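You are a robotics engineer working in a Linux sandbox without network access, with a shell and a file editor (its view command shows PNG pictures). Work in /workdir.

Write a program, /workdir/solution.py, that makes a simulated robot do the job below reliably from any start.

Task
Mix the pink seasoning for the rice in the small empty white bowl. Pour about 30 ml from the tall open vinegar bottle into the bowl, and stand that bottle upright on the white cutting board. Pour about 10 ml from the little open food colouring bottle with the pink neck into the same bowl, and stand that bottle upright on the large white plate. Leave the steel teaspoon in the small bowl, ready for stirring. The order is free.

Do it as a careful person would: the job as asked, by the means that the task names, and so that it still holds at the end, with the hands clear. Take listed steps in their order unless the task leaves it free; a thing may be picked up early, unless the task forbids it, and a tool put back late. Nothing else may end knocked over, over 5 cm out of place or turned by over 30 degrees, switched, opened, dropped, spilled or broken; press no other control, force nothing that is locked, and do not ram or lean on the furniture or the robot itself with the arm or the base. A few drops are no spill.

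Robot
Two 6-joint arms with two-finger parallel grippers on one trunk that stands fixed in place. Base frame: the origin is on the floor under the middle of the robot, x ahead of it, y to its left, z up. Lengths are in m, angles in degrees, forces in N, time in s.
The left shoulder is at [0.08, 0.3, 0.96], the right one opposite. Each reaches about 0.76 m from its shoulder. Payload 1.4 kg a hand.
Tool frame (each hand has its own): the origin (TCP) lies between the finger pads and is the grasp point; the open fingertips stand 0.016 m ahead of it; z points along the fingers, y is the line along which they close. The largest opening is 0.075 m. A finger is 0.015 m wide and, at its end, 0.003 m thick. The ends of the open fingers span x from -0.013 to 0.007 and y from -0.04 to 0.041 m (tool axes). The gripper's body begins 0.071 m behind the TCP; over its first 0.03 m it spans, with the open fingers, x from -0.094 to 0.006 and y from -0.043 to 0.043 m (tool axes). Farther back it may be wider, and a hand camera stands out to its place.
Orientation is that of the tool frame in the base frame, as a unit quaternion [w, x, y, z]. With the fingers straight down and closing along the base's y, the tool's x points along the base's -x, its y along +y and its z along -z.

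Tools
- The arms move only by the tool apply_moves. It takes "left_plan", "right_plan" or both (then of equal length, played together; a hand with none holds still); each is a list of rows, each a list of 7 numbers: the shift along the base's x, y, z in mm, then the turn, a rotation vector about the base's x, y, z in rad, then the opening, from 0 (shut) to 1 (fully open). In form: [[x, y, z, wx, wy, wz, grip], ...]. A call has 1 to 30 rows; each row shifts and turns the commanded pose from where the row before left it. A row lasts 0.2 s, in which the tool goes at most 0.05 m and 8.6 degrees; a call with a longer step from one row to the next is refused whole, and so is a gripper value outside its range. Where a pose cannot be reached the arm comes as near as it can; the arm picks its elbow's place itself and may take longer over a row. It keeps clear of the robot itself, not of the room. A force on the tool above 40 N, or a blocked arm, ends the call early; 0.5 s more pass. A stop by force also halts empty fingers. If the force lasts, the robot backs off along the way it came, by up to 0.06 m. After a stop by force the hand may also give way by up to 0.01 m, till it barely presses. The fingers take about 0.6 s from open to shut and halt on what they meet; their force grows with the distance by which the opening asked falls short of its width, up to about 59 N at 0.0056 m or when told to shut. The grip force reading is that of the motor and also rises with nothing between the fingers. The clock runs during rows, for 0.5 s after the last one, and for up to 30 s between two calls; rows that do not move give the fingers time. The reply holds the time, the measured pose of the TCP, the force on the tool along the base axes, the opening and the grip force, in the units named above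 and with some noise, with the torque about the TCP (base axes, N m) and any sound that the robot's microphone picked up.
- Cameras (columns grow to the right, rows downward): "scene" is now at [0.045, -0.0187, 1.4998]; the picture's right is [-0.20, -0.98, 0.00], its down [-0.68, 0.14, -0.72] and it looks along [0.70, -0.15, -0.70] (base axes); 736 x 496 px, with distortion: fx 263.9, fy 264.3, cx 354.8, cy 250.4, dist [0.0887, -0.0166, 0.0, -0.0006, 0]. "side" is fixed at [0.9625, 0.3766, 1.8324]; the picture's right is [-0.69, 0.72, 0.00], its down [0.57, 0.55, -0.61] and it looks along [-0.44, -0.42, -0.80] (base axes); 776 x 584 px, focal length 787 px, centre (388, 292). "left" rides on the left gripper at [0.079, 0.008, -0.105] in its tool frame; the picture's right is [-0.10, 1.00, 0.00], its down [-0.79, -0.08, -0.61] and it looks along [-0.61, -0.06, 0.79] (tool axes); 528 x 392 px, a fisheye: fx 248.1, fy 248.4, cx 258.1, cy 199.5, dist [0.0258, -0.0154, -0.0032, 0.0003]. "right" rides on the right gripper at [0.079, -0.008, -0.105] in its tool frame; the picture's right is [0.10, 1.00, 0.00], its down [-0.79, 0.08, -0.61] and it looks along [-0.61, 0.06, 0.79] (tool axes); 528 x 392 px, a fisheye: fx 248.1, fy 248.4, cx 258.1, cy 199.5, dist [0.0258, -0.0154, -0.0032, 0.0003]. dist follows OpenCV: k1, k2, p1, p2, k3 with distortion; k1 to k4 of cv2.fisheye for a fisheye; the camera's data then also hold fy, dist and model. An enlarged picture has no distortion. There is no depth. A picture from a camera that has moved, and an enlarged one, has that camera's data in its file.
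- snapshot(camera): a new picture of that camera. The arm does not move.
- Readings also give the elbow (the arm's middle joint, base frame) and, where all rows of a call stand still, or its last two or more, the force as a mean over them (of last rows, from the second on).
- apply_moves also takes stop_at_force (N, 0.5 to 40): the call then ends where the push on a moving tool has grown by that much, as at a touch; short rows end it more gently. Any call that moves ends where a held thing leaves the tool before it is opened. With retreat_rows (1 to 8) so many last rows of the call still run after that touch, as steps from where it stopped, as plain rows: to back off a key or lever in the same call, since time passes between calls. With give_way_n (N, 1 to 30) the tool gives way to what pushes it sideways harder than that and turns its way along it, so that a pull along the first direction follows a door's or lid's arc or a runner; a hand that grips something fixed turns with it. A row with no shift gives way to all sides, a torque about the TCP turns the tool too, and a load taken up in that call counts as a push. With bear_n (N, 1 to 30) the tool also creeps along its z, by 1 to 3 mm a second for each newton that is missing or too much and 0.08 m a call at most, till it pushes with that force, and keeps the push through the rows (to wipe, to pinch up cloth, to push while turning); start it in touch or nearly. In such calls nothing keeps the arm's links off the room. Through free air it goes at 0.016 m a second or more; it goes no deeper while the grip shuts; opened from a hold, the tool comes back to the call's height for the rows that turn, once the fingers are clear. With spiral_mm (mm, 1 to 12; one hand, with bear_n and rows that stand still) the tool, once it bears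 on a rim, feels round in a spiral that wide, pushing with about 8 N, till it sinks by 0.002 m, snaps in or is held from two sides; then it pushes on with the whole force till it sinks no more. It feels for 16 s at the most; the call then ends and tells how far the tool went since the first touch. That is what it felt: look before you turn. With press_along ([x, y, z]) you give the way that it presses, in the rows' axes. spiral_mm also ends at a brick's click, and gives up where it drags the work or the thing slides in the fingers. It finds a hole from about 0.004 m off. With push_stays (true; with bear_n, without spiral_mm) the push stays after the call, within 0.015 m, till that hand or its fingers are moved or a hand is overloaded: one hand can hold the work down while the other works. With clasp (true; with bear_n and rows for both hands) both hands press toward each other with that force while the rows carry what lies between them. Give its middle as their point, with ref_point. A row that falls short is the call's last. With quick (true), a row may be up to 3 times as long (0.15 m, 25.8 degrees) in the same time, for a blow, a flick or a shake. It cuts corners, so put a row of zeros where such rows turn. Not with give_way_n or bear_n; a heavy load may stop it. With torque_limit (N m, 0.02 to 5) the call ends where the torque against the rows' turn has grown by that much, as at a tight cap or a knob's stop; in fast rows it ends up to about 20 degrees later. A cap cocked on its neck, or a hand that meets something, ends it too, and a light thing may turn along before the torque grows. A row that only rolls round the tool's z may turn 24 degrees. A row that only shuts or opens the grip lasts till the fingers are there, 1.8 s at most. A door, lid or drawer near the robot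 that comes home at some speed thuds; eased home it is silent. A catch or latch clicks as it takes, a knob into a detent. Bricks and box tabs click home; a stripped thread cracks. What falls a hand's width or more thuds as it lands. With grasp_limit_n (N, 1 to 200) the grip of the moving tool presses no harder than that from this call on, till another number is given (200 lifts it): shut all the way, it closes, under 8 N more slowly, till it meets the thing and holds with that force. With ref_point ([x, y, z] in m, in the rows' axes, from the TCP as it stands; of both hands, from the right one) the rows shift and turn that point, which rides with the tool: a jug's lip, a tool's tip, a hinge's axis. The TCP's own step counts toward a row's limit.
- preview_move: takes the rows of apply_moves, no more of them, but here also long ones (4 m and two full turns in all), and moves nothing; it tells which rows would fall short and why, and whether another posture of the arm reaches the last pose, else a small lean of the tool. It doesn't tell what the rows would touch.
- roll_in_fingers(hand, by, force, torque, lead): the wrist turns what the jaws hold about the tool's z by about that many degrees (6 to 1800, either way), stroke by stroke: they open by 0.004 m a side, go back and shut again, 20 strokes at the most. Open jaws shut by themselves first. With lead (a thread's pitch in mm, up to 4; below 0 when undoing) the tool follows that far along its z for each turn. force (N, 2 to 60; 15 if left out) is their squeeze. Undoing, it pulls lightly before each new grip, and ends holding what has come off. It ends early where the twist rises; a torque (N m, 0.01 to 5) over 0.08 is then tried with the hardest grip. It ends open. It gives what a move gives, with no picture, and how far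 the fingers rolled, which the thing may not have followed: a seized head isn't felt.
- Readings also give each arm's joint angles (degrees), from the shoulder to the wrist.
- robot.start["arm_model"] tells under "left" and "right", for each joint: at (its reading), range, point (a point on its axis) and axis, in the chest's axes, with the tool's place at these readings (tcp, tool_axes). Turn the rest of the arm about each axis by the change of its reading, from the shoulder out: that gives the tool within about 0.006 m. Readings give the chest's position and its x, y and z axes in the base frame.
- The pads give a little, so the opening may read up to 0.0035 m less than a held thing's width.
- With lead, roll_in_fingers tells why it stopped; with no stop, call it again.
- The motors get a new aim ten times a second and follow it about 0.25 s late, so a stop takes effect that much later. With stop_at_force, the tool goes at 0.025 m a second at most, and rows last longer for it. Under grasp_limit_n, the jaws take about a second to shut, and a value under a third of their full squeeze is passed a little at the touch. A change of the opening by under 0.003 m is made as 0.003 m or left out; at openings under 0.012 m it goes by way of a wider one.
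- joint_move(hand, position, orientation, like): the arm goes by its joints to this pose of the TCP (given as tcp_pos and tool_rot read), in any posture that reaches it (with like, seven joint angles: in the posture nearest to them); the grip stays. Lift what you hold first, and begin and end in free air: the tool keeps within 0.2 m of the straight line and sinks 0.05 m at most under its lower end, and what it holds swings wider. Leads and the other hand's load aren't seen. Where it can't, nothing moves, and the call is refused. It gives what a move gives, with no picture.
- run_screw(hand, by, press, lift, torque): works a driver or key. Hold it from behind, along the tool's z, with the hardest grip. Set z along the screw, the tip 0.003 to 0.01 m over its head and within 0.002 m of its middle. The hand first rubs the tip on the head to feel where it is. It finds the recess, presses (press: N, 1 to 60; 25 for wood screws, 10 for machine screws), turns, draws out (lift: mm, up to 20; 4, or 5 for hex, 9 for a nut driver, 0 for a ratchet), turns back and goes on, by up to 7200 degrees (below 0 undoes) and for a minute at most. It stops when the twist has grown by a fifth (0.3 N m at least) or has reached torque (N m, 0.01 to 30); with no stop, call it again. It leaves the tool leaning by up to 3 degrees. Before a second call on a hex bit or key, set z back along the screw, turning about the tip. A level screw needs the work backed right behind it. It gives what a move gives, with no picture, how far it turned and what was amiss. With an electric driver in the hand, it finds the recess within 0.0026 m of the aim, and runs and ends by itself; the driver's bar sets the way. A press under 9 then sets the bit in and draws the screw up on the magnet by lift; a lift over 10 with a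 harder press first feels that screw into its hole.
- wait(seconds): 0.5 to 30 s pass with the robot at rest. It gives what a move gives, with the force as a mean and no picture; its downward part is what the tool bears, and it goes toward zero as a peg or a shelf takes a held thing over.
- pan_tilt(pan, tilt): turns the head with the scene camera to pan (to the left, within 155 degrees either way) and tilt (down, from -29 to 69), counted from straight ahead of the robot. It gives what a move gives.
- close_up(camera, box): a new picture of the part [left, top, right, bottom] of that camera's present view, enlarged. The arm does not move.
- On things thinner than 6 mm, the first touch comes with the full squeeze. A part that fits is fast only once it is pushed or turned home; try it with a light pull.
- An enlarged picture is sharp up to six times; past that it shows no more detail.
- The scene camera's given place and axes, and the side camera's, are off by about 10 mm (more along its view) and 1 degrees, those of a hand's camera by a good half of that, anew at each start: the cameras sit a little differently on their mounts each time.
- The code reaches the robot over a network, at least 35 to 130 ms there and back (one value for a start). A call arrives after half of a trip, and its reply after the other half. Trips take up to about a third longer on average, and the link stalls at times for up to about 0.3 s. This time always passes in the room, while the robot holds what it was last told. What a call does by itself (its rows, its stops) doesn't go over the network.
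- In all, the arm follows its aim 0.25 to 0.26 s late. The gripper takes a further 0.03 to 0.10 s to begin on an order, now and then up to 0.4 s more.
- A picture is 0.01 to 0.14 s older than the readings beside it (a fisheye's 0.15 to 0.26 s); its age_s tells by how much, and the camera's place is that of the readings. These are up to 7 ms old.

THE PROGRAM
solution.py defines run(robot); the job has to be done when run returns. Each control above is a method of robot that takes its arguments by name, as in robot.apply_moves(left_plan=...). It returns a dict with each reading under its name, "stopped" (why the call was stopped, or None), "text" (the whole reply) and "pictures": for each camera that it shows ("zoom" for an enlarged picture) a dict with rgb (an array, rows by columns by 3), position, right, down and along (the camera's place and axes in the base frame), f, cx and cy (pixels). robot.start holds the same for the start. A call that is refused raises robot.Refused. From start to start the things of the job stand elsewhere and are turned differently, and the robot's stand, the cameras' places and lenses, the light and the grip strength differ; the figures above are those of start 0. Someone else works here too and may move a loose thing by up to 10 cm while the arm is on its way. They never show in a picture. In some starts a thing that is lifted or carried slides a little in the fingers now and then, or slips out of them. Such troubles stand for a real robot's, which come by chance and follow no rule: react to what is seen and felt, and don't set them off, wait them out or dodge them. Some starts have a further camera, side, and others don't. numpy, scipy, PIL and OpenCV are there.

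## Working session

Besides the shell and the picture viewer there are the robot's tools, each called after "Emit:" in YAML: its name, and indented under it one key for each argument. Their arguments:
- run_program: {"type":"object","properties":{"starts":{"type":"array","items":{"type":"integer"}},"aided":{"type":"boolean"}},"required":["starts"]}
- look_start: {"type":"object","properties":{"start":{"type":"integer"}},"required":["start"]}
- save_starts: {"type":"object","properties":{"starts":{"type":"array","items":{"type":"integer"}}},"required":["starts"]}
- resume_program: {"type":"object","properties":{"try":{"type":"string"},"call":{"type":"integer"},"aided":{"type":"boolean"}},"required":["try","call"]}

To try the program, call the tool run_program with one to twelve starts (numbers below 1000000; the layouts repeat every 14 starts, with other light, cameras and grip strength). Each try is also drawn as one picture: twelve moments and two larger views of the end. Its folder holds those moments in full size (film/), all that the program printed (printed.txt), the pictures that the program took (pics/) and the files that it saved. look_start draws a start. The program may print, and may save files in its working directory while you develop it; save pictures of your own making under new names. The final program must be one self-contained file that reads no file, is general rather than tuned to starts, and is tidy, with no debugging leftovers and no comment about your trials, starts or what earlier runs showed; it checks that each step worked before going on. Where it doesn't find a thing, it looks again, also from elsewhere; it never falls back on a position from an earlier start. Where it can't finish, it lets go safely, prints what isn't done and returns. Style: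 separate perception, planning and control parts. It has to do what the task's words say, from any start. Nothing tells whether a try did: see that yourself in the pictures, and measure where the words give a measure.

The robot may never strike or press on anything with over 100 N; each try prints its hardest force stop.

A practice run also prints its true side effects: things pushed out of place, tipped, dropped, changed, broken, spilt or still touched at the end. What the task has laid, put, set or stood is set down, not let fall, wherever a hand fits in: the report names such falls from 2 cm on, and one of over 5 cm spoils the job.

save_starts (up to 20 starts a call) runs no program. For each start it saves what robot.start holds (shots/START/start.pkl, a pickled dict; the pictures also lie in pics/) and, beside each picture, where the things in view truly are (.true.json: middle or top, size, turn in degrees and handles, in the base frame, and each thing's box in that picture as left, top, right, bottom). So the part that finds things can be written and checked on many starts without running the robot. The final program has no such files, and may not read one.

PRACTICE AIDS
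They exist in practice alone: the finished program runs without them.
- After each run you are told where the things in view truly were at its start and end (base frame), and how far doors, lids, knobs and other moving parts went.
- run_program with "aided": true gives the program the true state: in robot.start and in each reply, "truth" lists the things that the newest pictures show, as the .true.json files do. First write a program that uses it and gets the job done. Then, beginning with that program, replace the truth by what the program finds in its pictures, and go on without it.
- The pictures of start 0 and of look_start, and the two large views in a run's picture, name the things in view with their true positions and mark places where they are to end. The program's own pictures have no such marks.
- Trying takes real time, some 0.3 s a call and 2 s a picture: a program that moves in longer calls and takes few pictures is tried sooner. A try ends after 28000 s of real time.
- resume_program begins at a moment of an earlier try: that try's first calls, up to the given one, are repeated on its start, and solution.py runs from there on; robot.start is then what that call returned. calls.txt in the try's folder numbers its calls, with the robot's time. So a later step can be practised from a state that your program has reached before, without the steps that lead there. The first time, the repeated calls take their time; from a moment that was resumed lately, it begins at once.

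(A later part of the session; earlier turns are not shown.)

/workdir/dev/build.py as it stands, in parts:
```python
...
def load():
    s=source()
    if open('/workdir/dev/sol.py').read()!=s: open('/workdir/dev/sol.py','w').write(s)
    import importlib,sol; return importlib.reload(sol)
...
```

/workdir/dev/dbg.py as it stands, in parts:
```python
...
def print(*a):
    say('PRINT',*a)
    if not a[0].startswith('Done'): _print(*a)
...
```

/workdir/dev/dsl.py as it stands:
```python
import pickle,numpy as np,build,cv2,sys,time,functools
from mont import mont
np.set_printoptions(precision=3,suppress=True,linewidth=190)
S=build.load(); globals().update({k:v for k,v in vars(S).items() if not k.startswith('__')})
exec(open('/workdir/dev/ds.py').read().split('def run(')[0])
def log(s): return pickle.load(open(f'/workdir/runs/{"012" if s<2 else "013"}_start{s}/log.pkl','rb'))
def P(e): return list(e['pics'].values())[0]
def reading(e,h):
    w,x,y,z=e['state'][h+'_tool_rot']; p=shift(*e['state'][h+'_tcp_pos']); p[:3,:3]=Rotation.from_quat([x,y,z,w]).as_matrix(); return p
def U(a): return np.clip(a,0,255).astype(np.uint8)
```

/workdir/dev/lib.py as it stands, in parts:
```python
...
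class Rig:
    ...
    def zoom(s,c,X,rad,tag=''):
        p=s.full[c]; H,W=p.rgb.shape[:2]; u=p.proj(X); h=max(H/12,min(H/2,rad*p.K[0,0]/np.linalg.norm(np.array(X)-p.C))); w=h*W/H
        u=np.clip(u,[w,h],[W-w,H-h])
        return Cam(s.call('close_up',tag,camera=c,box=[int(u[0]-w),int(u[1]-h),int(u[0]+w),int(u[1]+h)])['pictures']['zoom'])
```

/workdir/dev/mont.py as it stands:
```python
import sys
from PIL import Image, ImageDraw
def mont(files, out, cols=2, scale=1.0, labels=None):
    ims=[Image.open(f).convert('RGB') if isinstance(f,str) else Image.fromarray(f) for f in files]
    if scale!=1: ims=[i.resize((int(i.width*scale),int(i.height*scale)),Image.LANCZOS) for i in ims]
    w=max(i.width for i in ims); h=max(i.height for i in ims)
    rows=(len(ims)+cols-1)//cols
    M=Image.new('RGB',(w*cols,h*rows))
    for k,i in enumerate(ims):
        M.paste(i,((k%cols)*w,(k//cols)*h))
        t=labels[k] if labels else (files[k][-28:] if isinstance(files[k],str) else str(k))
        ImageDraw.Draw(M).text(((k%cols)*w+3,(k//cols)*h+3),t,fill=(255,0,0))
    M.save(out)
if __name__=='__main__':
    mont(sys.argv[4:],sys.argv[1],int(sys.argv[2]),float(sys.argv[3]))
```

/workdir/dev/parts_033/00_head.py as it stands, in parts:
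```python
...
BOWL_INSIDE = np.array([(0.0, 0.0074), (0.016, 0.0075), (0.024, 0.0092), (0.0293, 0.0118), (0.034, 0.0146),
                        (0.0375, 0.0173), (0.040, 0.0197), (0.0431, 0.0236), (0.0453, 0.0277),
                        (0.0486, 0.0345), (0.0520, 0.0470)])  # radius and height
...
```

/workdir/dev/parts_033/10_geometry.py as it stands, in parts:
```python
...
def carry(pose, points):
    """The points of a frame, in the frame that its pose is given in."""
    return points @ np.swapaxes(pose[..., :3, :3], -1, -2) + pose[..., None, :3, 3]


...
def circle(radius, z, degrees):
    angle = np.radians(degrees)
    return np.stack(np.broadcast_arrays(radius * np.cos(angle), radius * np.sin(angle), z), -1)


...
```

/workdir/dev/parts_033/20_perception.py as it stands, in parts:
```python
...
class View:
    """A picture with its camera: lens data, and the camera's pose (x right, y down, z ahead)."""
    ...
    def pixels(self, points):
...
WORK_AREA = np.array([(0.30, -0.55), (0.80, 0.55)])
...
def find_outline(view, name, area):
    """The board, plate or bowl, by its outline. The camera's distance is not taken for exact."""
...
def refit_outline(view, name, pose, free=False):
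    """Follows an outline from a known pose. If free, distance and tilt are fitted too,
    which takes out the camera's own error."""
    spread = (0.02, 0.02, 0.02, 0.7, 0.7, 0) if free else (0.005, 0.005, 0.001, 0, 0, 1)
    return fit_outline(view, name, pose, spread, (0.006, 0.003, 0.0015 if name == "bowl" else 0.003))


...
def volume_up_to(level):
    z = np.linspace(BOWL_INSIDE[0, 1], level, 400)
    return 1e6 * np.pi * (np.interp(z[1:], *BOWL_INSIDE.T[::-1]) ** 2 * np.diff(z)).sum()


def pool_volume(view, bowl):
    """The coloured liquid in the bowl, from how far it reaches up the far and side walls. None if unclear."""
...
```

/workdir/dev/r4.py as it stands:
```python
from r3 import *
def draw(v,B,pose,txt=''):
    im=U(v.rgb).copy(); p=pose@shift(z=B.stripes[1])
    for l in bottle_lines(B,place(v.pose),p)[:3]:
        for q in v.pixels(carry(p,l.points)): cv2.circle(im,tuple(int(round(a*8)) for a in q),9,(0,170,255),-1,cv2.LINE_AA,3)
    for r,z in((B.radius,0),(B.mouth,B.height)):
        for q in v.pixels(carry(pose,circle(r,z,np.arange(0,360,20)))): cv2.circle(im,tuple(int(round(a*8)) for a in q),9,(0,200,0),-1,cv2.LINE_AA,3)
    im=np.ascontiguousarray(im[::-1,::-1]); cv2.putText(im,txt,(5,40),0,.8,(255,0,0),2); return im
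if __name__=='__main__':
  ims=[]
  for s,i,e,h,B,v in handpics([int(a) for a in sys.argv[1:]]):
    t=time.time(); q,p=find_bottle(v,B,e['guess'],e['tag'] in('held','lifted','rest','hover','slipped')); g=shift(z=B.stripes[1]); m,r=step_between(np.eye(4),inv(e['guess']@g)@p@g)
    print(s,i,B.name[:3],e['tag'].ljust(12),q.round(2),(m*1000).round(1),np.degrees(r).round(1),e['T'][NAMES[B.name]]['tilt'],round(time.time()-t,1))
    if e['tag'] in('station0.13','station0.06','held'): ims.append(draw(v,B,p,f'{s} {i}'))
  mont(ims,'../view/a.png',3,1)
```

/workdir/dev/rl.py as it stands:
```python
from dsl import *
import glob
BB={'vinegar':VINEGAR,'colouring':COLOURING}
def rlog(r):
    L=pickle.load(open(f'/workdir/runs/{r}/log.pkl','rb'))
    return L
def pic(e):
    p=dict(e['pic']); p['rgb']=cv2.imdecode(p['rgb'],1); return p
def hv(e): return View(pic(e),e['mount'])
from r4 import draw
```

Emit:
run_program:
  starts: [227,228,229,230,231,232,233,234,235,236,237,238]

```text
start 227: the program ran to its end; ended at 413 s after 254 calls; force stops 0; side effects: none; picture: runs/033_start227/film.png
truly, at the start (base frame, m): rice vinegar bottle middle [0.547, -0.33, 0.999], turned -12.0 degrees; small rice bowl middle [0.524, -0.128, 0.93], turned 158.0 degrees; board top [0.765, -0.02, 0.911], turned -88.0 degrees; food colouring bottle middle [0.546, 0.04, 0.943], turned -7.0 degrees; serving plate top [0.445, 0.232, 0.906], turned 112.0 degrees; teaspoon middle [0.418, -0.164, 0.907], turned -89.0 degrees; serving plate middle [0.445, 0.232, 0.91], turned 112.0 degrees; vinegar cap middle [0.5, -0.4, 0.908], turned -90.0 degrees; right unit drawer middle [0.577, -0.3, 0.78], slid to 0.0 (shut 0.0, open 0.475); colouring cap middle [0.6, 0.33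, 0.908], turned -90.0 degrees; right middle cupboard door middle [0.379, 0.176, 0.51], turned to 0.0 degrees (shut 0.0, open 108.0)
truly, at the end (base frame, m): rice vinegar bottle middle [0.721, -0.159, 1.01], turned 13.0 degrees; small rice bowl middle [0.524, -0.128, 0.93], turned 158.0 degrees; board top [0.765, -0.02, 0.911], turned -89.0 degrees; food colouring bottle middle [0.451, 0.223, 0.949], turned 32.0 degrees; serving plate top [0.445, 0.232, 0.906], turned 112.0 degrees; teaspoon middle [0.561, -0.129, 0.95], turned -161.0 degrees; vinegar cap middle [0.5, -0.4, 0.908], turned -90.0 degrees
truly, parts that move: right unit drawer slides from 0 (shut) to 475 (open) mm: 0 at the start, 0 to 0 on the way, 0 at the end; right middle cupboard door turns from 0 (shut) to 108 (open) degrees: 0 at the start, 0 to 0 on the way, 0 at the end; lunch box catch turns from 0 (shut) to 100 (open) degrees: 0 at the start, 0 to 0 on the way, 0 at the end
Trying again: the bowl is not seen where it was
Done: 9.7 of 10 ml colouring poured
Done: colouring bottle on the plate
Done: 29.8 of 30 ml vinegar poured
Done: vinegar bottle on the board
Done: spoon in the bowl

start 228: the program ran to its end; ended at 349 s after 226 calls; force stops 0; side effects: none; picture: runs/033_start228/film.png
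truly, at the start (base frame, m): rice vinegar bottle middle [0.692, -0.32, 0.999], turned 90.0 degrees; small rice bowl middle [0.57, -0.035, 0.93], turned 4.0 degrees; board top [0.815, -0.02, 0.911], turned -88.0 degrees; food colouring bottle middle [0.425, 0.054, 0.943], turned 75.0 degrees; serving plate top [0.487, 0.273, 0.906], turned -20.0 degrees; teaspoon middle [0.507, -0.195, 0.907], turned -1.0 degrees; serving plate middle [0.487, 0.273, 0.91], turned -20.0 degrees; vinegar cap middle [0.55, -0.4, 0.908], turned -90.0 degrees; right unit drawer middle [0.627, -0.3, 0.78], slid to 0.0 (shut 0.0, open 0.475); colouring cap middle [0.65, 0.33, 0.908], turned -90.0 degrees; right middle cupboard door middle [0.429, 0.176, 0.51], turned to 0.0 degrees (shut 0.0, open 108.0)
truly, at the end (base frame, m): rice vinegar bottle middle [0.757, -0.138, 1.01], turned 116.0 degrees; small rice bowl middle [0.57, -0.035, 0.93], turned 4.0 degrees; board top [0.815, -0.02, 0.911], turned -89.0 degrees; food colouring bottle middle [0.496, 0.272, 0.949], turned 104.0 degrees; serving plate top [0.487, 0.273, 0.906], turned -20.0 degrees; teaspoon middle [0.547, -0.002, 0.951], turned -30.0 degrees
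truly, parts that move: right unit drawer slides from 0 (shut) to 475 (open) mm: 0 at the start, 0 to 0 on the way, 0 at the end; right middle cupboard door turns from 0 (shut) to 108 (open) degrees: 0 at the start, 0 to 0 on the way, 0 at the end; lunch box catch turns from 0 (shut) to 100 (open) degrees: 0 at the start, 0 to 0 on the way, 0 at the end; lunch box lid turns from 0 (shut) to 105 (open) degrees: -0 at the start, -0 to -0 on the way, -0 at the end
Trying again: the vinegar is not quite where it was expected
Done: 9.7 of 10 ml colouring poured
Done: colouring bottle on the plate
Done: 28.1 of 30 ml vinegar poured
Done: vinegar bottle on the board
Done: spoon in the bowl

start 229: the program ran to its end; ended at 398 s after 237 calls; force stops 0; side effects: none; picture: runs/033_start229/film.png
truly, at the start (base frame, m): rice vinegar bottle middle [0.44, -0.271, 0.999], turned 11.0 degrees; small rice bowl middle [0.537, -0.008, 0.93], turned -87.0 degrees; board top [0.765, 0.03, 0.911], turned -88.0 degrees; food colouring bottle middle [0.579, 0.129, 0.943], turned 61.0 degrees; serving plate top [0.52, 0.27, 0.906], turned -90.0 degrees; teaspoon middle [0.393, -0.082, 0.907], turned -143.0 degrees; vinegar cap middle [0.5, -0.35, 0.908], turned -90.0 degrees; serving plate middle [0.52, 0.27, 0.91], turned -90.0 degrees; colouring cap middle [0.6, 0.38, 0.908], turned -90.0 degrees; right unit drawer middle [0.577, -0.25, 0.78], slid to 0.0 (shut 0.0, open 0.475); right middle cupboard door middle [0.379, 0.226, 0.51], turned to 0.0 degrees (shut 0.0, open 108.0)
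truly, at the end (base frame, m): rice vinegar bottle middle [0.713, -0.089, 1.01], turned 40.0 degrees; small rice bowl middle [0.537, -0.008, 0.93], turned -87.0 degrees; board top [0.765, 0.03, 0.911], turned -89.0 degrees; food colouring bottle middle [0.526, 0.274, 0.949], turned 69.0 degrees; serving plate top [0.52, 0.27, 0.906], turned -90.0 degrees; teaspoon middle [0.569, 0.011, 0.95], turned -145.0 degrees
truly, parts that move: right unit drawer slides from 0 (shut) to 475 (open) mm: 0 at the start, 0 to 0 on the way, 0 at the end; right middle cupboard door turns from 0 (shut) to 108 (open) degrees: 0 at the start, 0 to 0 on the way, 0 at the end; lunch box catch turns from 0 (shut) to 100 (open) degrees: 0 at the start, 0 to 0 on the way, 0 at the end
Done: 9.5 of 10 ml colouring poured
Done: colouring bottle on the plate
Done: 29.5 of 30 ml vinegar poured
Done: vinegar bottle on the board
Done: spoon in the bowl

start 230: the program ran to its end; ended at 390 s after 246 calls; force stops 0; side effects: none; picture: runs/033_start230/film.png
truly, at the start (base frame, m): rice vinegar bottle middle [0.582, -0.207, 0.999], turned -82.0 degrees; small rice bowl middle [0.521, -0.063, 0.93], turned 21.0 degrees; board top [0.765, 0.03, 0.911], turned -88.0 degrees; food colouring bottle middle [0.563, 0.077, 0.943], turned -152.0 degrees; serving plate top [0.428, 0.366, 0.906], turned 75.0 degrees; teaspoon middle [0.385, 0.074, 0.907], turned 97.0 degrees; vinegar cap middle [0.5, -0.35, 0.908], turned -90.0 degrees; serving plate middle [0.428, 0.366, 0.91], turned 75.0 degrees; right unit drawer middle [0.577, -0.25, 0.78], slid to 0.0 (shut 0.0, open 0.475); colouring cap middle [0.6, 0.38, 0.908], turned -90.0 degrees
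truly, at the end (base frame, m): rice vinegar bottle middle [0.726, -0.086, 1.01], turned -68.0 degrees; small rice bowl middle [0.521, -0.063, 0.93], turned 21.0 degrees; board top [0.765, 0.03, 0.911], turned -88.0 degrees; food colouring bottle middle [0.434, 0.361, 0.949], turned -107.0 degrees; serving plate top [0.428, 0.366, 0.906], turned 75.0 degrees; teaspoon middle [0.556, -0.087, 0.952], turned 144.0 degrees; serving plate middle [0.428, 0.366, 0.91], turned 75.0 degrees; vinegar cap middle [0.5, -0.35, 0.908], turned -90.0 degrees
truly, parts that move: right unit drawer slides from 0 (shut) to 475 (open) mm: 0 at the start, 0 to 0 on the way, 0 at the end; lunch box catch turns from 0 (shut) to 100 (open) degrees: 0 at the start, 0 to 0 on the way, 0 at the end; lunch box lid turns from 0 (shut) to 105 (open) degrees: -0 at the start, -0 to -0 on the way, -0 at the end; right middle cupboard door turns from 0 (shut) to 108 (open) degrees: 0 at the start, 0 to 0 on the way, 0 at the end
Done: 9.6 of 10 ml colouring poured
Done: colouring bottle on the plate
Done: 30.0 of 30 ml vinegar poured
Done: vinegar bottle on the board
Done: spoon in the bowl

start 231: the program ran to its end; ended at 480 s after 296 calls; force stops 0; side effects: none; picture: runs/033_start231/film.png
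truly, at the start (base frame, m): rice vinegar bottle middle [0.687, -0.268, 0.999], turned 53.0 degrees; small rice bowl middle [0.563, -0.138, 0.93], turned 70.0 degrees; board top [0.815, -0.02, 0.911], turned -88.0 degrees; food colouring bottle middle [0.648, 0.002, 0.943], turned -78.0 degrees; serving plate top [0.488, 0.258, 0.906], turned 174.0 degrees; teaspoon middle [0.414, -0.032, 0.907], turned -98.0 degrees; serving plate middle [0.488, 0.258, 0.91], turned 174.0 degrees; vinegar cap middle [0.55, -0.4, 0.908], turned -90.0 degrees; right unit drawer middle [0.627, -0.3, 0.78], slid to 0.0 (shut 0.0, open 0.475); colouring cap middle [0.65, 0.33, 0.908], turned -90.0 degrees; right middle cupboard door middle [0.429, 0.176, 0.51], turned to 0.0 degrees (shut 0.0, open 108.0)
truly, at the end (base frame, m): rice vinegar bottle middle [0.746, -0.153, 1.01], turned 77.0 degrees; small rice bowl middle [0.563, -0.138, 0.93], turned 70.0 degrees; board top [0.815, -0.02, 0.911], turned -88.0 degrees; food colouring bottle middle [0.505, 0.253, 0.949], turned -49.0 degrees; serving plate top [0.488, 0.258, 0.906], turned 174.0 degrees; teaspoon middle [0.598, -0.11, 0.953], turned -139.0 degrees
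truly, parts that move: right unit drawer slides from 0 (shut) to 475 (open) mm: 0 at the start, 0 to 0 on the way, 0 at the end; right middle cupboard door turns from 0 (shut) to 108 (open) degrees: 0 at the start, 0 to 0 on the way, 0 at the end; lunch box catch turns from 0 (shut) to 100 (open) degrees: 0 at the start, 0 to 0 on the way, 0 at the end; lunch box lid turns from 0 (shut) to 105 (open) degrees: -0 at the start, -0 to -0 on the way, -0 at the end
Done: 9.4 of 10 ml colouring poured
Done: colouring bottle on the plate
Done: 35.0 of 30 ml vinegar poured
Done: vinegar bottle on the board
Done: spoon in the bowl

start 232: the program ran to its end; ended at 421 s after 261 calls; force stops 0; side effects: none; picture: runs/033_start232/film.png
truly, at the start (base frame, m): rice vinegar bottle middle [0.44, -0.178, 0.999], turned -157.0 degrees; small rice bowl middle [0.524, -0.049, 0.93], turned 66.0 degrees; board top [0.765, 0.03, 0.911], turned -88.0 degrees; food colouring bottle middle [0.584, 0.116, 0.943], turned 26.0 degrees; serving plate top [0.468, 0.379, 0.906], turned -95.0 degrees; teaspoon middle [0.41, -0.05, 0.907], turned -90.0 degrees; vinegar cap middle [0.5, -0.35, 0.908], turned -90.0 degrees; serving plate middle [0.468, 0.379, 0.91], turned -95.0 degrees; right unit drawer middle [0.577, -0.25, 0.78], slid to 0.0 (shut 0.0, open 0.475); colouring cap middle [0.6, 0.38, 0.908], turned -90.0 degrees; right middle cupboard door middle [0.379, 0.226, 0.51], turned to 0.0 degrees (shut 0.0, open 108.0)
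truly, at the end (base frame, m): rice vinegar bottle middle [0.707, 0.082, 1.01], turned -134.0 degrees; small rice bowl middle [0.524, -0.049, 0.93], turned 66.0 degrees; board top [0.765, 0.03, 0.911], turned -89.0 degrees; food colouring bottle middle [0.479, 0.372, 0.949], turned 55.0 degrees; serving plate top [0.468, 0.379, 0.906], turned -95.0 degrees; teaspoon middle [0.549, -0.017, 0.951], turned -147.0 degrees; serving plate middle [0.468, 0.379, 0.91], turned -95.0 degrees
truly, parts that move: right unit drawer slides from 0 (shut) to 475 (open) mm: 0 at the start, 0 to 0 on the way, 0 at the end; right middle cupboard door turns from 0 (shut) to 108 (open) degrees: 0 at the start, 0 to 0 on the way, 0 at the end
Done: 9.5 of 10 ml colouring poured
Done: colouring bottle on the plate
Done: 30.8 of 30 ml vinegar poured
Done: vinegar bottle on the board
Done: spoon in the bowl

start 233: the program ran to its end; ended at 435 s after 264 calls; force stops 0; side effects: none; picture: runs/033_start233/film.png
truly, at the start (base frame, m): rice vinegar bottle middle [0.558, -0.1, 0.999], turned 16.0 degrees; small rice bowl middle [0.519, 0.055, 0.93], turned 121.0 degrees; board top [0.765, 0.03, 0.911], turned -88.0 degrees; food colouring bottle middle [0.391, 0.064, 0.943], turned -163.0 degrees; serving plate top [0.52, 0.27, 0.906], turned -90.0 degrees; teaspoon middle [0.418, -0.108, 0.907], turned 81.0 degrees; serving plate middle [0.52, 0.27, 0.91], turned -90.0 degrees; vinegar cap middle [0.5, -0.35, 0.908], turned -90.0 degrees; right unit drawer middle [0.577, -0.25, 0.78], slid to 0.0 (shut 0.0, open 0.475); colouring cap middle [0.6, 0.38, 0.908], turned -90.0 degrees; right middle cupboard door middle [0.379, 0.226, 0.51], turned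 to 0.0 degrees (shut 0.0, open 108.0)
truly, at the end (base frame, m): rice vinegar bottle middle [0.686, -0.068, 1.01], turned -20.0 degrees; small rice bowl middle [0.519, 0.055, 0.93], turned 121.0 degrees; board top [0.765, 0.03, 0.911], turned -88.0 degrees; food colouring bottle middle [0.522, 0.27, 0.949], turned -143.0 degrees; serving plate top [0.52, 0.27, 0.906], turned -90.0 degrees; teaspoon middle [0.533, 0.021, 0.95], turned 104.0 degrees
truly, parts that move: right unit drawer slides from 0 (shut) to 475 (open) mm: 0 at the start, 0 to 0 on the way, 0 at the end; right middle cupboard door turns from 0 (shut) to 108 (open) degrees: 0 at the start, 0 to 0 on the way, 0 at the end; lunch box catch turns from 0 (shut) to 100 (open) degrees: 0 at the start, 0 to 0 on the way, 0 at the end
Trying again: the right arm has stopped in row 7 (right hand): the held thing left the tool; the commanded pose is now the measured one
Done: 9.5 of 10 ml colouring poured
Done: colouring bottle on the plate
Done: 30.1 of 30 ml vinegar poured
Done: vinegar bottle on the board
Done: spoon in the bowl

start 234: the program ran to its end; ended at 413 s after 248 calls; force stops 0; side effects: none; picture: runs/033_start234/film.png
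truly, at the start (base frame, m): rice vinegar bottle middle [0.528, -0.256, 0.999], turned -111.0 degrees; small rice bowl middle [0.6, -0.107, 0.93], turned 179.0 degrees; board top [0.815, -0.02, 0.911], turned -88.0 degrees; food colouring bottle middle [0.512, 0.001, 0.943], turned 116.0 degrees; serving plate top [0.464, 0.208, 0.906], turned -1.0 degrees; teaspoon middle [0.441, -0.05, 0.907], turned 101.0 degrees; serving plate middle [0.464, 0.208, 0.91], turned -1.0 degrees; vinegar cap middle [0.55, -0.4, 0.908], turned -90.0 degrees; right unit drawer middle [0.627, -0.3, 0.78], slid to 0.0 (shut 0.0, open 0.475); colouring cap middle [0.65, 0.33, 0.908], turned -90.0 degrees; right middle cupboard door middle [0.429, 0.176, 0.51], turned to 0.0 degrees (shut 0.0, open 108.0)
truly, at the end (base frame, m): rice vinegar bottle middle [0.759, -0.144, 1.01], turned -88.0 degrees; small rice bowl middle [0.6, -0.107, 0.93], turned 179.0 degrees; board top [0.815, -0.02, 0.911], turned -89.0 degrees; food colouring bottle middle [0.471, 0.213, 0.949], turned 153.0 degrees; serving plate top [0.464, 0.208, 0.906], turned -1.0 degrees; teaspoon middle [0.64, -0.108, 0.951], turned 177.0 degrees
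truly, parts that move: right unit drawer slides from 0 (shut) to 475 (open) mm: 0 at the start, 0 to 0 on the way, 0 at the end; right middle cupboard door turns from 0 (shut) to 108 (open) degrees: 0 at the start, 0 to 0 on the way, 0 at the end; lunch box catch turns from 0 (shut) to 100 (open) degrees: 0 at the start, 0 to 0 on the way, 0 at the end
Done: 9.4 of 10 ml colouring poured
Done: colouring bottle on the plate
Done: 26.4 of 30 ml vinegar poured
Done: vinegar bottle on the board
Done: spoon in the bowl

start 235: the program ran to its end; ended at 392 s after 238 calls; force stops 0; side effects: none; picture: runs/033_start235/film.png
truly, at the start (base frame, m): rice vinegar bottle middle [0.574, -0.292, 0.999], turned 67.0 degrees; small rice bowl middle [0.528, 0.059, 0.93], turned 39.0 degrees; board top [0.765, 0.08, 0.911], turned -88.0 degrees; food colouring bottle middle [0.383, 0.19, 0.943], turned -17.0 degrees; serving plate top [0.52, 0.32, 0.906], turned -90.0 degrees; teaspoon middle [0.39, 0.041, 0.907], turned 111.0 degrees; vinegar cap middle [0.5, -0.3, 0.908], turned -90.0 degrees; serving plate middle [0.52, 0.32, 0.91], turned -90.0 degrees; right unit drawer middle [0.577, -0.2, 0.78], slid to 0.0 (shut 0.0, open 0.475); colouring cap middle [0.6, 0.43, 0.908], turned -90.0 degrees; right middle cupboard door middle [0.379, 0.276, 0.51], turned to 0.0 degrees (shut 0.0, open 108.0)
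truly, at the end (base frame, m): rice vinegar bottle middle [0.71, 0.012, 1.01], turned 130.0 degrees; small rice bowl middle [0.528, 0.059, 0.93], turned 39.0 degrees; board top [0.765, 0.08, 0.911], turned -89.0 degrees; food colouring bottle middle [0.532, 0.328, 0.949], turned -1.0 degrees; serving plate top [0.52, 0.32, 0.906], turned -90.0 degrees; teaspoon middle [0.556, 0.042, 0.949], turned 136.0 degrees
truly, parts that move: right unit drawer slides from 0 (shut) to 475 (open) mm: 0 at the start, 0 to 0 on the way, 0 at the end; right middle cupboard door turns from 0 (shut) to 108 (open) degrees: 0 at the start, 0 to 0 on the way, 0 at the end; lunch box catch turns from 0 (shut) to 100 (open) degrees: 0 at the start, 0 to 0 on the way, 0 at the end; lunch box lid turns from 0 (shut) to 105 (open) degrees: -0 at the start, -0 to -0 on the way, -0 at the end
Done: 9.9 of 10 ml colouring poured
Done: colouring bottle on the plate
Done: 30.1 of 30 ml vinegar poured
Done: vinegar bottle on the board
Done: spoon in the bowl

start 236: the program ran to its end; ended at 376 s after 236 calls; force stops 0; side effects: none; picture: runs/033_start236/film.png
truly, at the start (base frame, m): rice vinegar bottle middle [0.55, -0.15, 0.999], turned 102.0 degrees; small rice bowl middle [0.595, -0.03, 0.93], turned 105.0 degrees; board top [0.815, -0.02, 0.911], turned -88.0 degrees; food colouring bottle middle [0.473, 0.054, 0.943], turned 7.0 degrees; serving plate top [0.487, 0.229, 0.906], turned -104.0 degrees; teaspoon middle [0.409, -0.114, 0.907], turned 89.0 degrees; serving plate middle [0.487, 0.229, 0.91], turned -104.0 degrees; vinegar cap middle [0.55, -0.4, 0.908], turned -90.0 degrees; right unit drawer middle [0.627, -0.3, 0.78], slid to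 0.0 (shut 0.0, open 0.475); colouring cap middle [0.65, 0.33, 0.908], turned -90.0 degrees; right middle cupboard door middle [0.429, 0.176, 0.51], turned to 0.0 degrees (shut 0.0, open 108.0)
truly, at the end (base frame, m): rice vinegar bottle middle [0.761, -0.118, 1.01], turned 80.0 degrees; small rice bowl middle [0.595, -0.03, 0.93], turned 106.0 degrees; board top [0.815, -0.02, 0.911], turned -89.0 degrees; food colouring bottle middle [0.492, 0.231, 0.949], turned 30.0 degrees; serving plate top [0.487, 0.229, 0.906], turned -104.0 degrees; teaspoon middle [0.619, -0.006, 0.949], turned -128.0 degrees
truly, parts that move: right unit drawer slides from 0 (shut) to 475 (open) mm: 0 at the start, 0 to 0 on the way, 0 at the end; right middle cupboard door turns from 0 (shut) to 108 (open) degrees: 0 at the start, 0 to 0 on the way, 0 at the end; lunch box catch turns from 0 (shut) to 100 (open) degrees: 0 at the start, 0 to 0 on the way, 0 at the end
Done: 9.5 of 10 ml colouring poured
Done: colouring bottle on the plate
Done: 30.5 of 30 ml vinegar poured
Done: vinegar bottle on the board
Done: spoon in the bowl

start 237: the program ran to its end; ended at 534 s after 330 calls; force stops 0; side effects: none; picture: runs/033_start237/film.png
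truly, at the start (base frame, m): rice vinegar bottle middle [0.384, -0.239, 0.999], turned 55.0 degrees; small rice bowl middle [0.527, -0.084, 0.93], turned -21.0 degrees; board top [0.765, 0.03, 0.911], turned -88.0 degrees; food colouring bottle middle [0.574, 0.077, 0.943], turned 134.0 degrees; serving plate top [0.52, 0.27, 0.906], turned -90.0 degrees; teaspoon middle [0.392, -0.083, 0.907], turned 90.0 degrees; vinegar cap middle [0.5, -0.35, 0.908], turned -90.0 degrees; serving plate middle [0.52, 0.27, 0.91], turned -90.0 degrees; colouring cap middle [0.6, 0.38, 0.908], turned -90.0 degrees; right unit drawer middle [0.577, -0.25, 0.78], slid to 0.0 (shut 0.0, open 0.475); right middle cupboard door middle [0.379, 0.226, 0.51], turned to 0.0 degrees (shut 0.0, open 108.0)
truly, at the end (base frame, m): rice vinegar bottle middle [0.695, 0.098, 1.01], turned 94.0 degrees; small rice bowl middle [0.527, -0.084, 0.93], turned -21.0 degrees; board top [0.765, 0.03, 0.911], turned -89.0 degrees; food colouring bottle middle [0.524, 0.258, 0.949], turned 139.0 degrees; serving plate top [0.52, 0.27, 0.906], turned -90.0 degrees; teaspoon middle [0.556, -0.066, 0.949], turned -161.0 degrees
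truly, parts that move: right unit drawer slides from 0 (shut) to 475 (open) mm: 0 at the start, 0 to 0 on the way, 0 at the end; right middle cupboard door turns from 0 (shut) to 108 (open) degrees: 0 at the start, 0 to 0 on the way, 0 at the end
Trying again: the left arm has stopped in row 5 (left hand): the held thing left the tool; the commanded pose is now the measured one
Done: 9.6 of 10 ml colouring poured
Done: colouring bottle on the plate
Done: 31.7 of 30 ml vinegar poured
Done: vinegar bottle on the board
Done: spoon in the bowl

start 238: the program ran to its end; ended at 361 s after 234 calls; force stops 0; side effects: none; picture: runs/033_start238/film.png
truly, at the start (base frame, m): rice vinegar bottle middle [0.629, -0.229, 0.999], turned -92.0 degrees; small rice bowl middle [0.502, -0.042, 0.93], turned 126.0 degrees; board top [0.815, -0.02, 0.911], turned -88.0 degrees; food colouring bottle middle [0.62, -0.039, 0.943], turned -17.0 degrees; serving plate top [0.57, 0.22, 0.906], turned -90.0 degrees; teaspoon middle [0.452, -0.214, 0.907], turned -162.0 degrees; vinegar cap middle [0.55, -0.4, 0.908], turned -90.0 degrees; serving plate middle [0.57, 0.22, 0.91], turned -90.0 degrees; right unit drawer middle [0.627, -0.3, 0.78], slid to 0.0 (shut 0.0, open 0.475); colouring cap middle [0.65, 0.33, 0.908], turned -90.0 degrees; right middle cupboard door middle [0.429, 0.176, 0.51], turned to 0.0 degrees (shut 0.0, open 108.0)
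truly, at the end (base frame, m): rice vinegar bottle middle [0.749, -0.097, 1.01], turned -99.0 degrees; small rice bowl middle [0.502, -0.042, 0.93], turned 126.0 degrees; board top [0.815, -0.02, 0.911], turned -89.0 degrees; food colouring bottle middle [0.572, 0.202, 0.949], turned 13.0 degrees; serving plate top [0.57, 0.22, 0.906], turned -90.0 degrees; teaspoon middle [0.536, -0.031, 0.95], turned -159.0 degrees; vinegar cap middle [0.55, -0.4, 0.908], turned -90.0 degrees
truly, parts that move: right unit drawer slides from 0 (shut) to 475 (open) mm: 0 at the start, 0 to 0 on the way, 0 at the end; right middle cupboard door turns from 0 (shut) to 108 (open) degrees: 0 at the start, 0 to 0 on the way, 0 at the end; lunch box catch turns from 0 (shut) to 100 (open) degrees: 0 at the start, 0 to 0 on the way, 0 at the end
Done: 10.2 of 10 ml colouring poured
Done: colouring bottle on the plate
Done: 29.2 of 30 ml vinegar poured
Done: vinegar bottle on the board
Done: spoon in the bowl
```

```bash
cd /workdir; ls runs/033_start231 runs/033_start231/pics | head -20; ls runs/033_start231/pics | tail -4; cat runs/033_start231/pics/$(ls runs/033_start231/pics | grep json | tail -1) | head -c 600; echo; tail -3 runs/033_start231/calls.txt | cut -c1-200; cd dev; cat > d9.py <<'EOF'
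import glob,sys
from mont import mont
R=sorted(glob.glob(f'/workdir/runs/{sys.argv[1]}_*'))
mont([sorted(glob.glob(r+'/pics/*.png'))[-1] for r in R],'../view/a.png',4,.45,[r[-3:] for r in R])
EOF
python3 d9.py 033
```

```text
runs/033_start231:
calls.txt
film
film.png
pics
printed.txt
solution.py

runs/033_start231/pics:
000_left.json
000_left.png
000_right.json
000_right.png
000_scene.json
000_scene.png
000_side.json
000_side.png
007_left.json
007_left.png
011_zoom.json
334_zoom.json
334_zoom.png
335_zoom.json
335_zoom.png
{"position": [0.0429, -0.0001, 1.4935], "right": [-0.0016, -1.0, 0.0], "down": [-0.7436, 0.0012, -0.6686], "along": [0.6686, -0.001, -0.7436], "f": 2329.5, "cx": -56.5, "cy": 264.6, "age_s": 0.103}
294 474.6 s close_up
295 474.7 s close_up
296 479.5 s close_up
```

View /workdir/view/a.png

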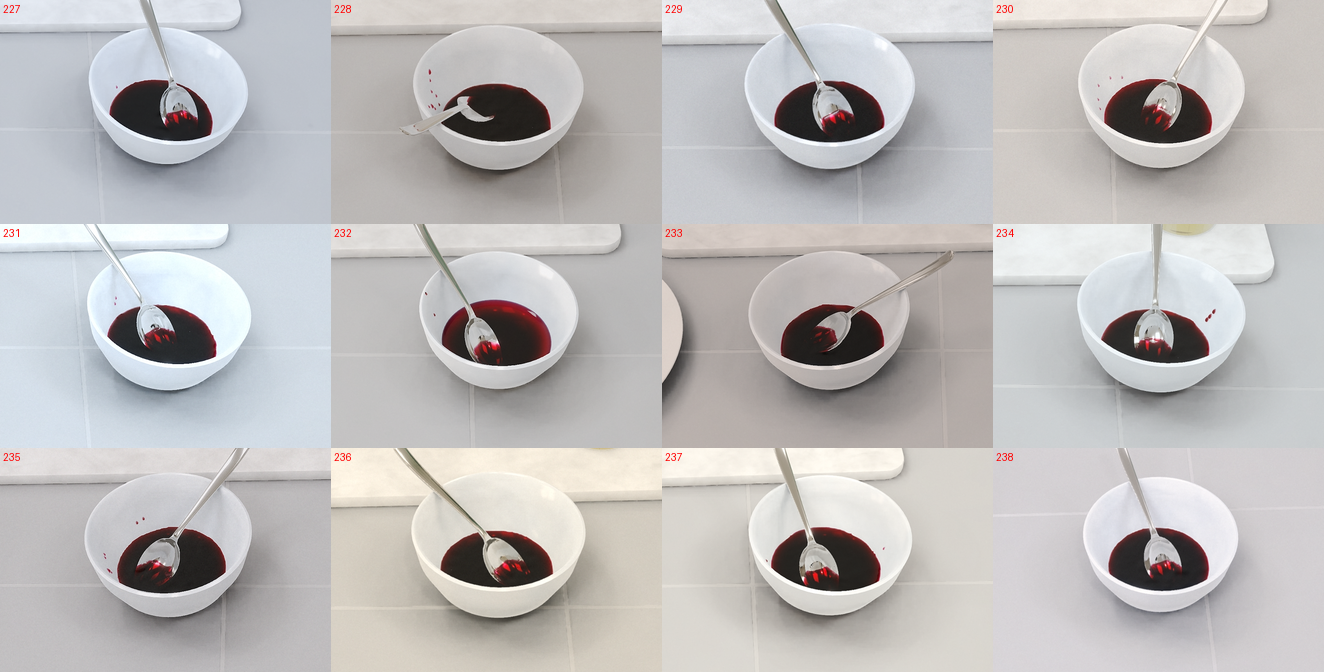

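```bash
cd /workdir/dev; cat > d10.py <<'EOF'
from rl import *
import json
from PIL import Image
def P(f):
    p=json.load(open(f[:-3]+'json')); p['rgb']=np.array(Image.open(f).convert('RGB')); return p
def bowlpics(r):
    F=[f for f in sorted(glob.glob(f'/workdir/runs/{r}/pics/*zoom.png'))]
    out=[]
    for f in F:
        j=json.load(open(f[:-3]+'json'))
        if abs(j['position'][2]-1.5)<.05 and j['f']>1900: out.append(f)
    return out
if __name__=='__main__':
  ims=[];lab=[]
  for r in sys.argv[1:]:
    F=bowlpics(r); v=View(P(F[0])); s,b=find_outline(v,'bowl',WORK_AREA); s,eb=refit_outline(v,'bowl',b,free=True); row=[]
    for f in F:
        v=View(P(f)); s,b=refit_outline(v,'bowl',eb); vol=pool_volume(v,b) if s>.3 else None
        row.append((f,s,vol))
    print(r,' '.join(f"{f[-12:-9]}:{'-' if vol is None else round(vol,1)}({s:.1f})" for f,s,vol in row))
    ok=[x for x in row if x[2]]
    pick=[[x for x in ok if x[2]<11.5][-1],[x for x in ok if x[2]<30][-1],*[x for x in ok if x[1]>.85 and x[2]>30][-5:-3]]
    for f,s,vol in pick: ims.append(f); lab.append(f'{r[-3:]} {f[-12:-9]} {vol:.1f}')
  mont(ims,'../view/a.png',4,.45,lab)
EOF
python3 d10.py 033_start232 033_start231 033_start234
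```

```text
033_start232 029:0.0(1.0) 031:0.0(1.0) 059:0.0(1.0) 063:0.0(0.8) 071:0.0(0.9) 076:0.0(0.8) 081:3.2(0.8) 083:3.9(0.8) 088:7.7(0.8) 090:7.8(0.8) 095:9.4(0.8) 097:9.4(0.8) 102:9.7(0.8) 123:9.6(1.0) 124:9.6(1.0) 127:9.6(1.0) 129:9.6(1.0) 131:9.6(1.0) 155:9.8(0.5) 158:9.8(1.0) 165:8.1(0.9) 167:9.8(0.9) 172:8.3(0.9) 174:9.8(0.9) 179:9.8(0.9) 183:9.8(0.9) 188:10.4(0.9) 192:11.1(0.9) 197:17.9(0.9) 199:18.0(0.9) 203:18.8(0.9) 208:19.4(0.9) 212:19.4(0.9) 217:27.5(0.9) 219:27.2(0.9) 223:43.2(0.9) 226:31.0(0.9) 230:52.0(0.9) 232:37.4(0.9) 237:53.7(0.9) 239:40.7(0.9) 258:40.3(1.0) 259:40.3(1.0) 262:40.4(1.0) 290:40.4(0.8) 298:53.3(1.0)
033_start231 029:0.0(1.0) 030:0.0(1.0) 055:0.0(0.6) 058:0.0(0.7) 065:0.0(0.8) 070:0.0(0.8) 075:0.0(0.8) 080:3.4(0.7) 082:3.3(0.7) 087:7.6(0.8) 089:7.6(0.8) 094:8.8(0.8) 096:8.7(0.8) 101:8.8(0.7) 106:9.9(0.8) 124:9.6(1.0) 126:9.7(1.0) 166:9.6(1.0) 167:9.7(1.0) 170:9.6(1.0) 172:9.5(1.0) 174:9.7(1.0) 202:9.8(1.0) 205:9.7(1.0) 211:9.8(1.0) 216:9.7(1.0) 220:9.7(1.0) 225:8.6(1.0) 227:9.8(1.0) 231:9.8(1.0) 236:8.9(1.0) 240:13.4(1.0) 242:13.2(1.0) 247:0.0(1.0) 249:17.7(1.0) 253:0.0(1.0) 255:23.8(1.0) 260:30.6(1.0) 262:30.7(1.0) 266:0.0(1.0) 268:30.6(1.0) 273:45.5(1.0) 275:44.7(1.0) 293:44.9(1.0) 294:44.9(1.0) 297:44.2(1.0) 326:44.4(0.9) 335:46.3(1.0)
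033_start234 029:0.0(1.0) 030:0.0(1.0) 056:104.6(0.3) 060:0.0(0.9) 068:0.0(0.9) 073:0.0(0.9) 078:0.0(0.9) 083:3.9(0.9) 085:3.9(0.9) 091:8.2(0.9) 093:8.1(0.9) 098:9.4(0.9) 100:9.3(0.9) 118:9.2(1.0) 119:9.3(1.0) 122:9.4(1.0) 124:9.2(1.0) 126:9.3(1.0) 151:9.2(1.0) 153:9.6(1.0) 161:8.4(1.0) 163:9.4(1.0) 167:8.0(1.0) 170:9.5(1.0) 174:9.6(1.0) 179:9.3(1.0) 183:9.5(1.0) 188:9.0(1.0) 192:16.7(1.0) 195:16.8(1.0) 199:25.5(1.0) 201:25.3(1.0) 206:34.3(1.0) 208:34.1(1.0) 212:36.6(1.0) 215:36.4(1.0) 232:36.1(1.0) 233:37.1(1.0) 235:36.8(1.0) 238:36.8(1.0) 275:40.0(0.9) 286:1.9(1.0)
```

View /workdir/view/a.png

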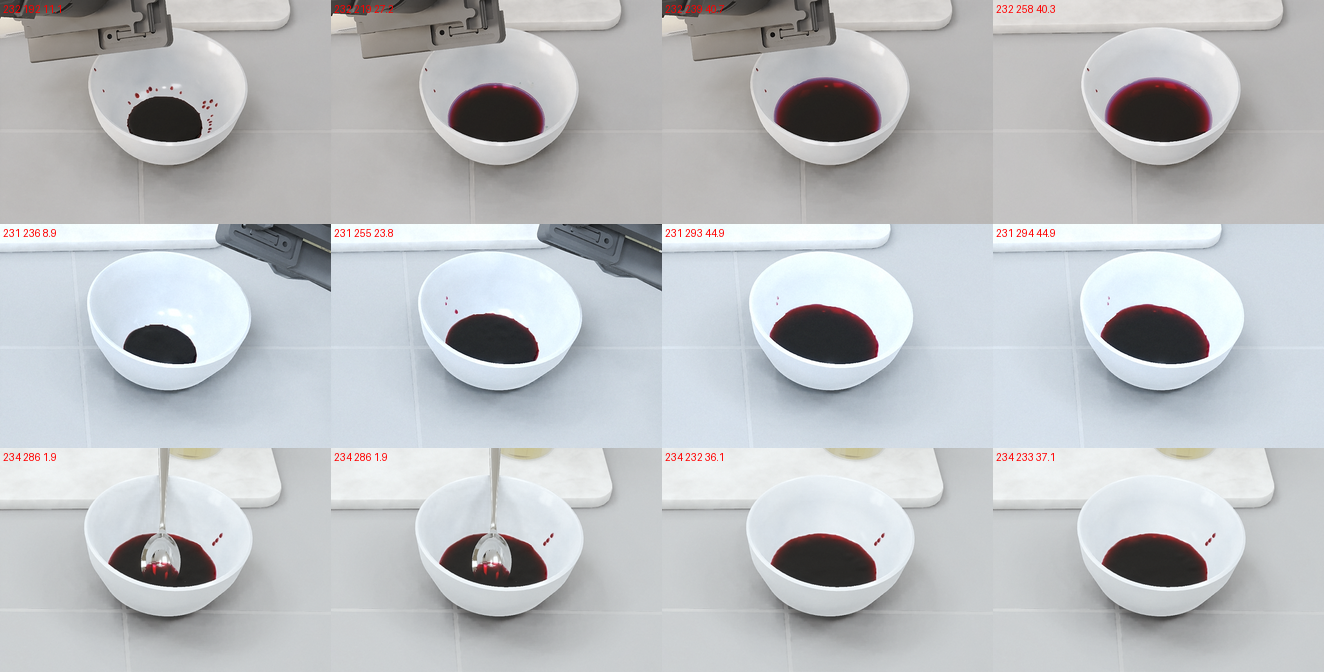

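```bash
cd /workdir/dev; cat > d11.py <<'EOF'
from d10 import *
r=sys.argv[1]; F=bowlpics(r); v=View(P(F[0])); s,b=find_outline(v,'bowl',WORK_AREA); s,eb=refit_outline(v,'bowl',b,free=True)
ims=[];lab=[]
for n in sys.argv[2:]:
    f=[f for f in F if f[-12:-9]==n][0]; v=View(P(f)); s,b=refit_outline(v,'bowl',eb); vol=pool_volume(v,b)
    im=np.ascontiguousarray(v.rgb.astype(np.uint8)); z=np.linspace(.008,.04,300); V=[volume_up_to(x) for x in z]
    for ml,col in((vol,(0,255,0)),):
        h=np.interp(ml,V,z)
        for q in v.pixels(carry(b,circle(np.interp(h,*BOWL_INSIDE.T[::-1]),h,np.arange(-120,121,12)))): cv2.circle(im,tuple(int(round(x)) for x in q),1,col,-1)
    c=v.pixels(carry(b,np.array([[0,0,.025]])))[0].astype(int); ims.append(im[max(c[1]-110,0):c[1]+60,c[0]-160:c[0]+160]); lab.append(f'{n} {vol:.1f}')
mont(ims,'../view/a.png',3,1.5,lab)
EOF
python3 d11.py 033_start232 199 219 223 226 237 239
```

```text
(no output)
```

View /workdir/view/a.png

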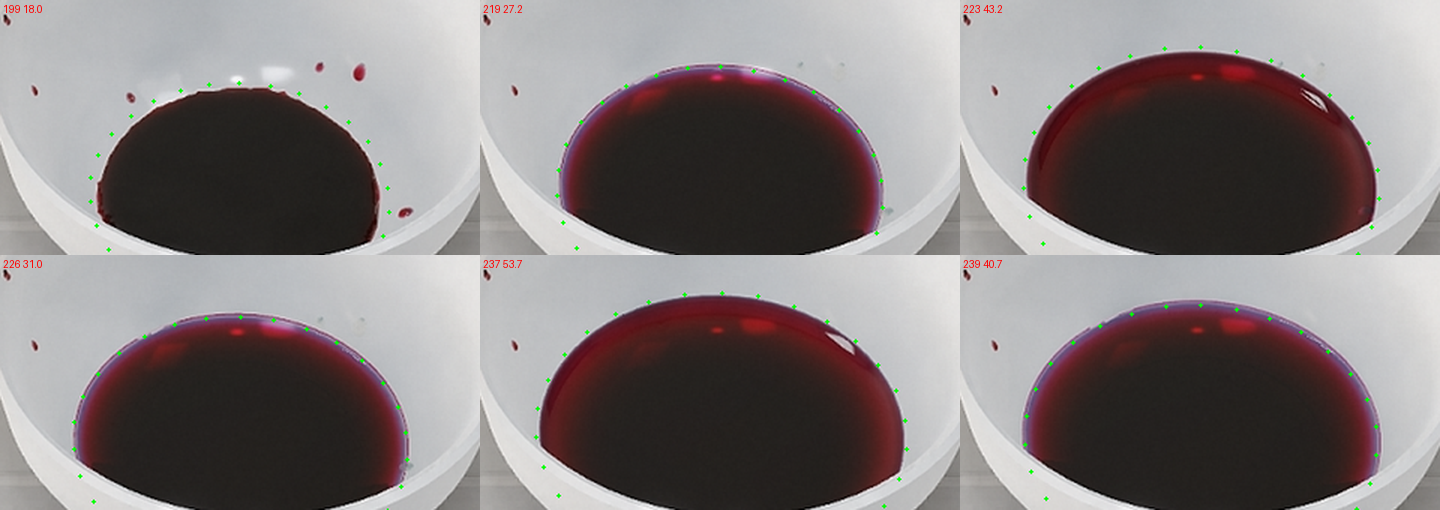

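```bash
cd /workdir && cmp solution.py dev/final_033.py && echo same && wc -l solution.py && python3 -c "import ast;ast.parse(open('solution.py').read());print('parses')" && grep -nE "open\(|pickle|imwrite|imread|truth|\.save\(|start [0-9]|trial|debug" solution.py | head; ls
```

```text
same
1870 solution.py
parses
dev
pics
runs
shots
solution.py
start0
view
```

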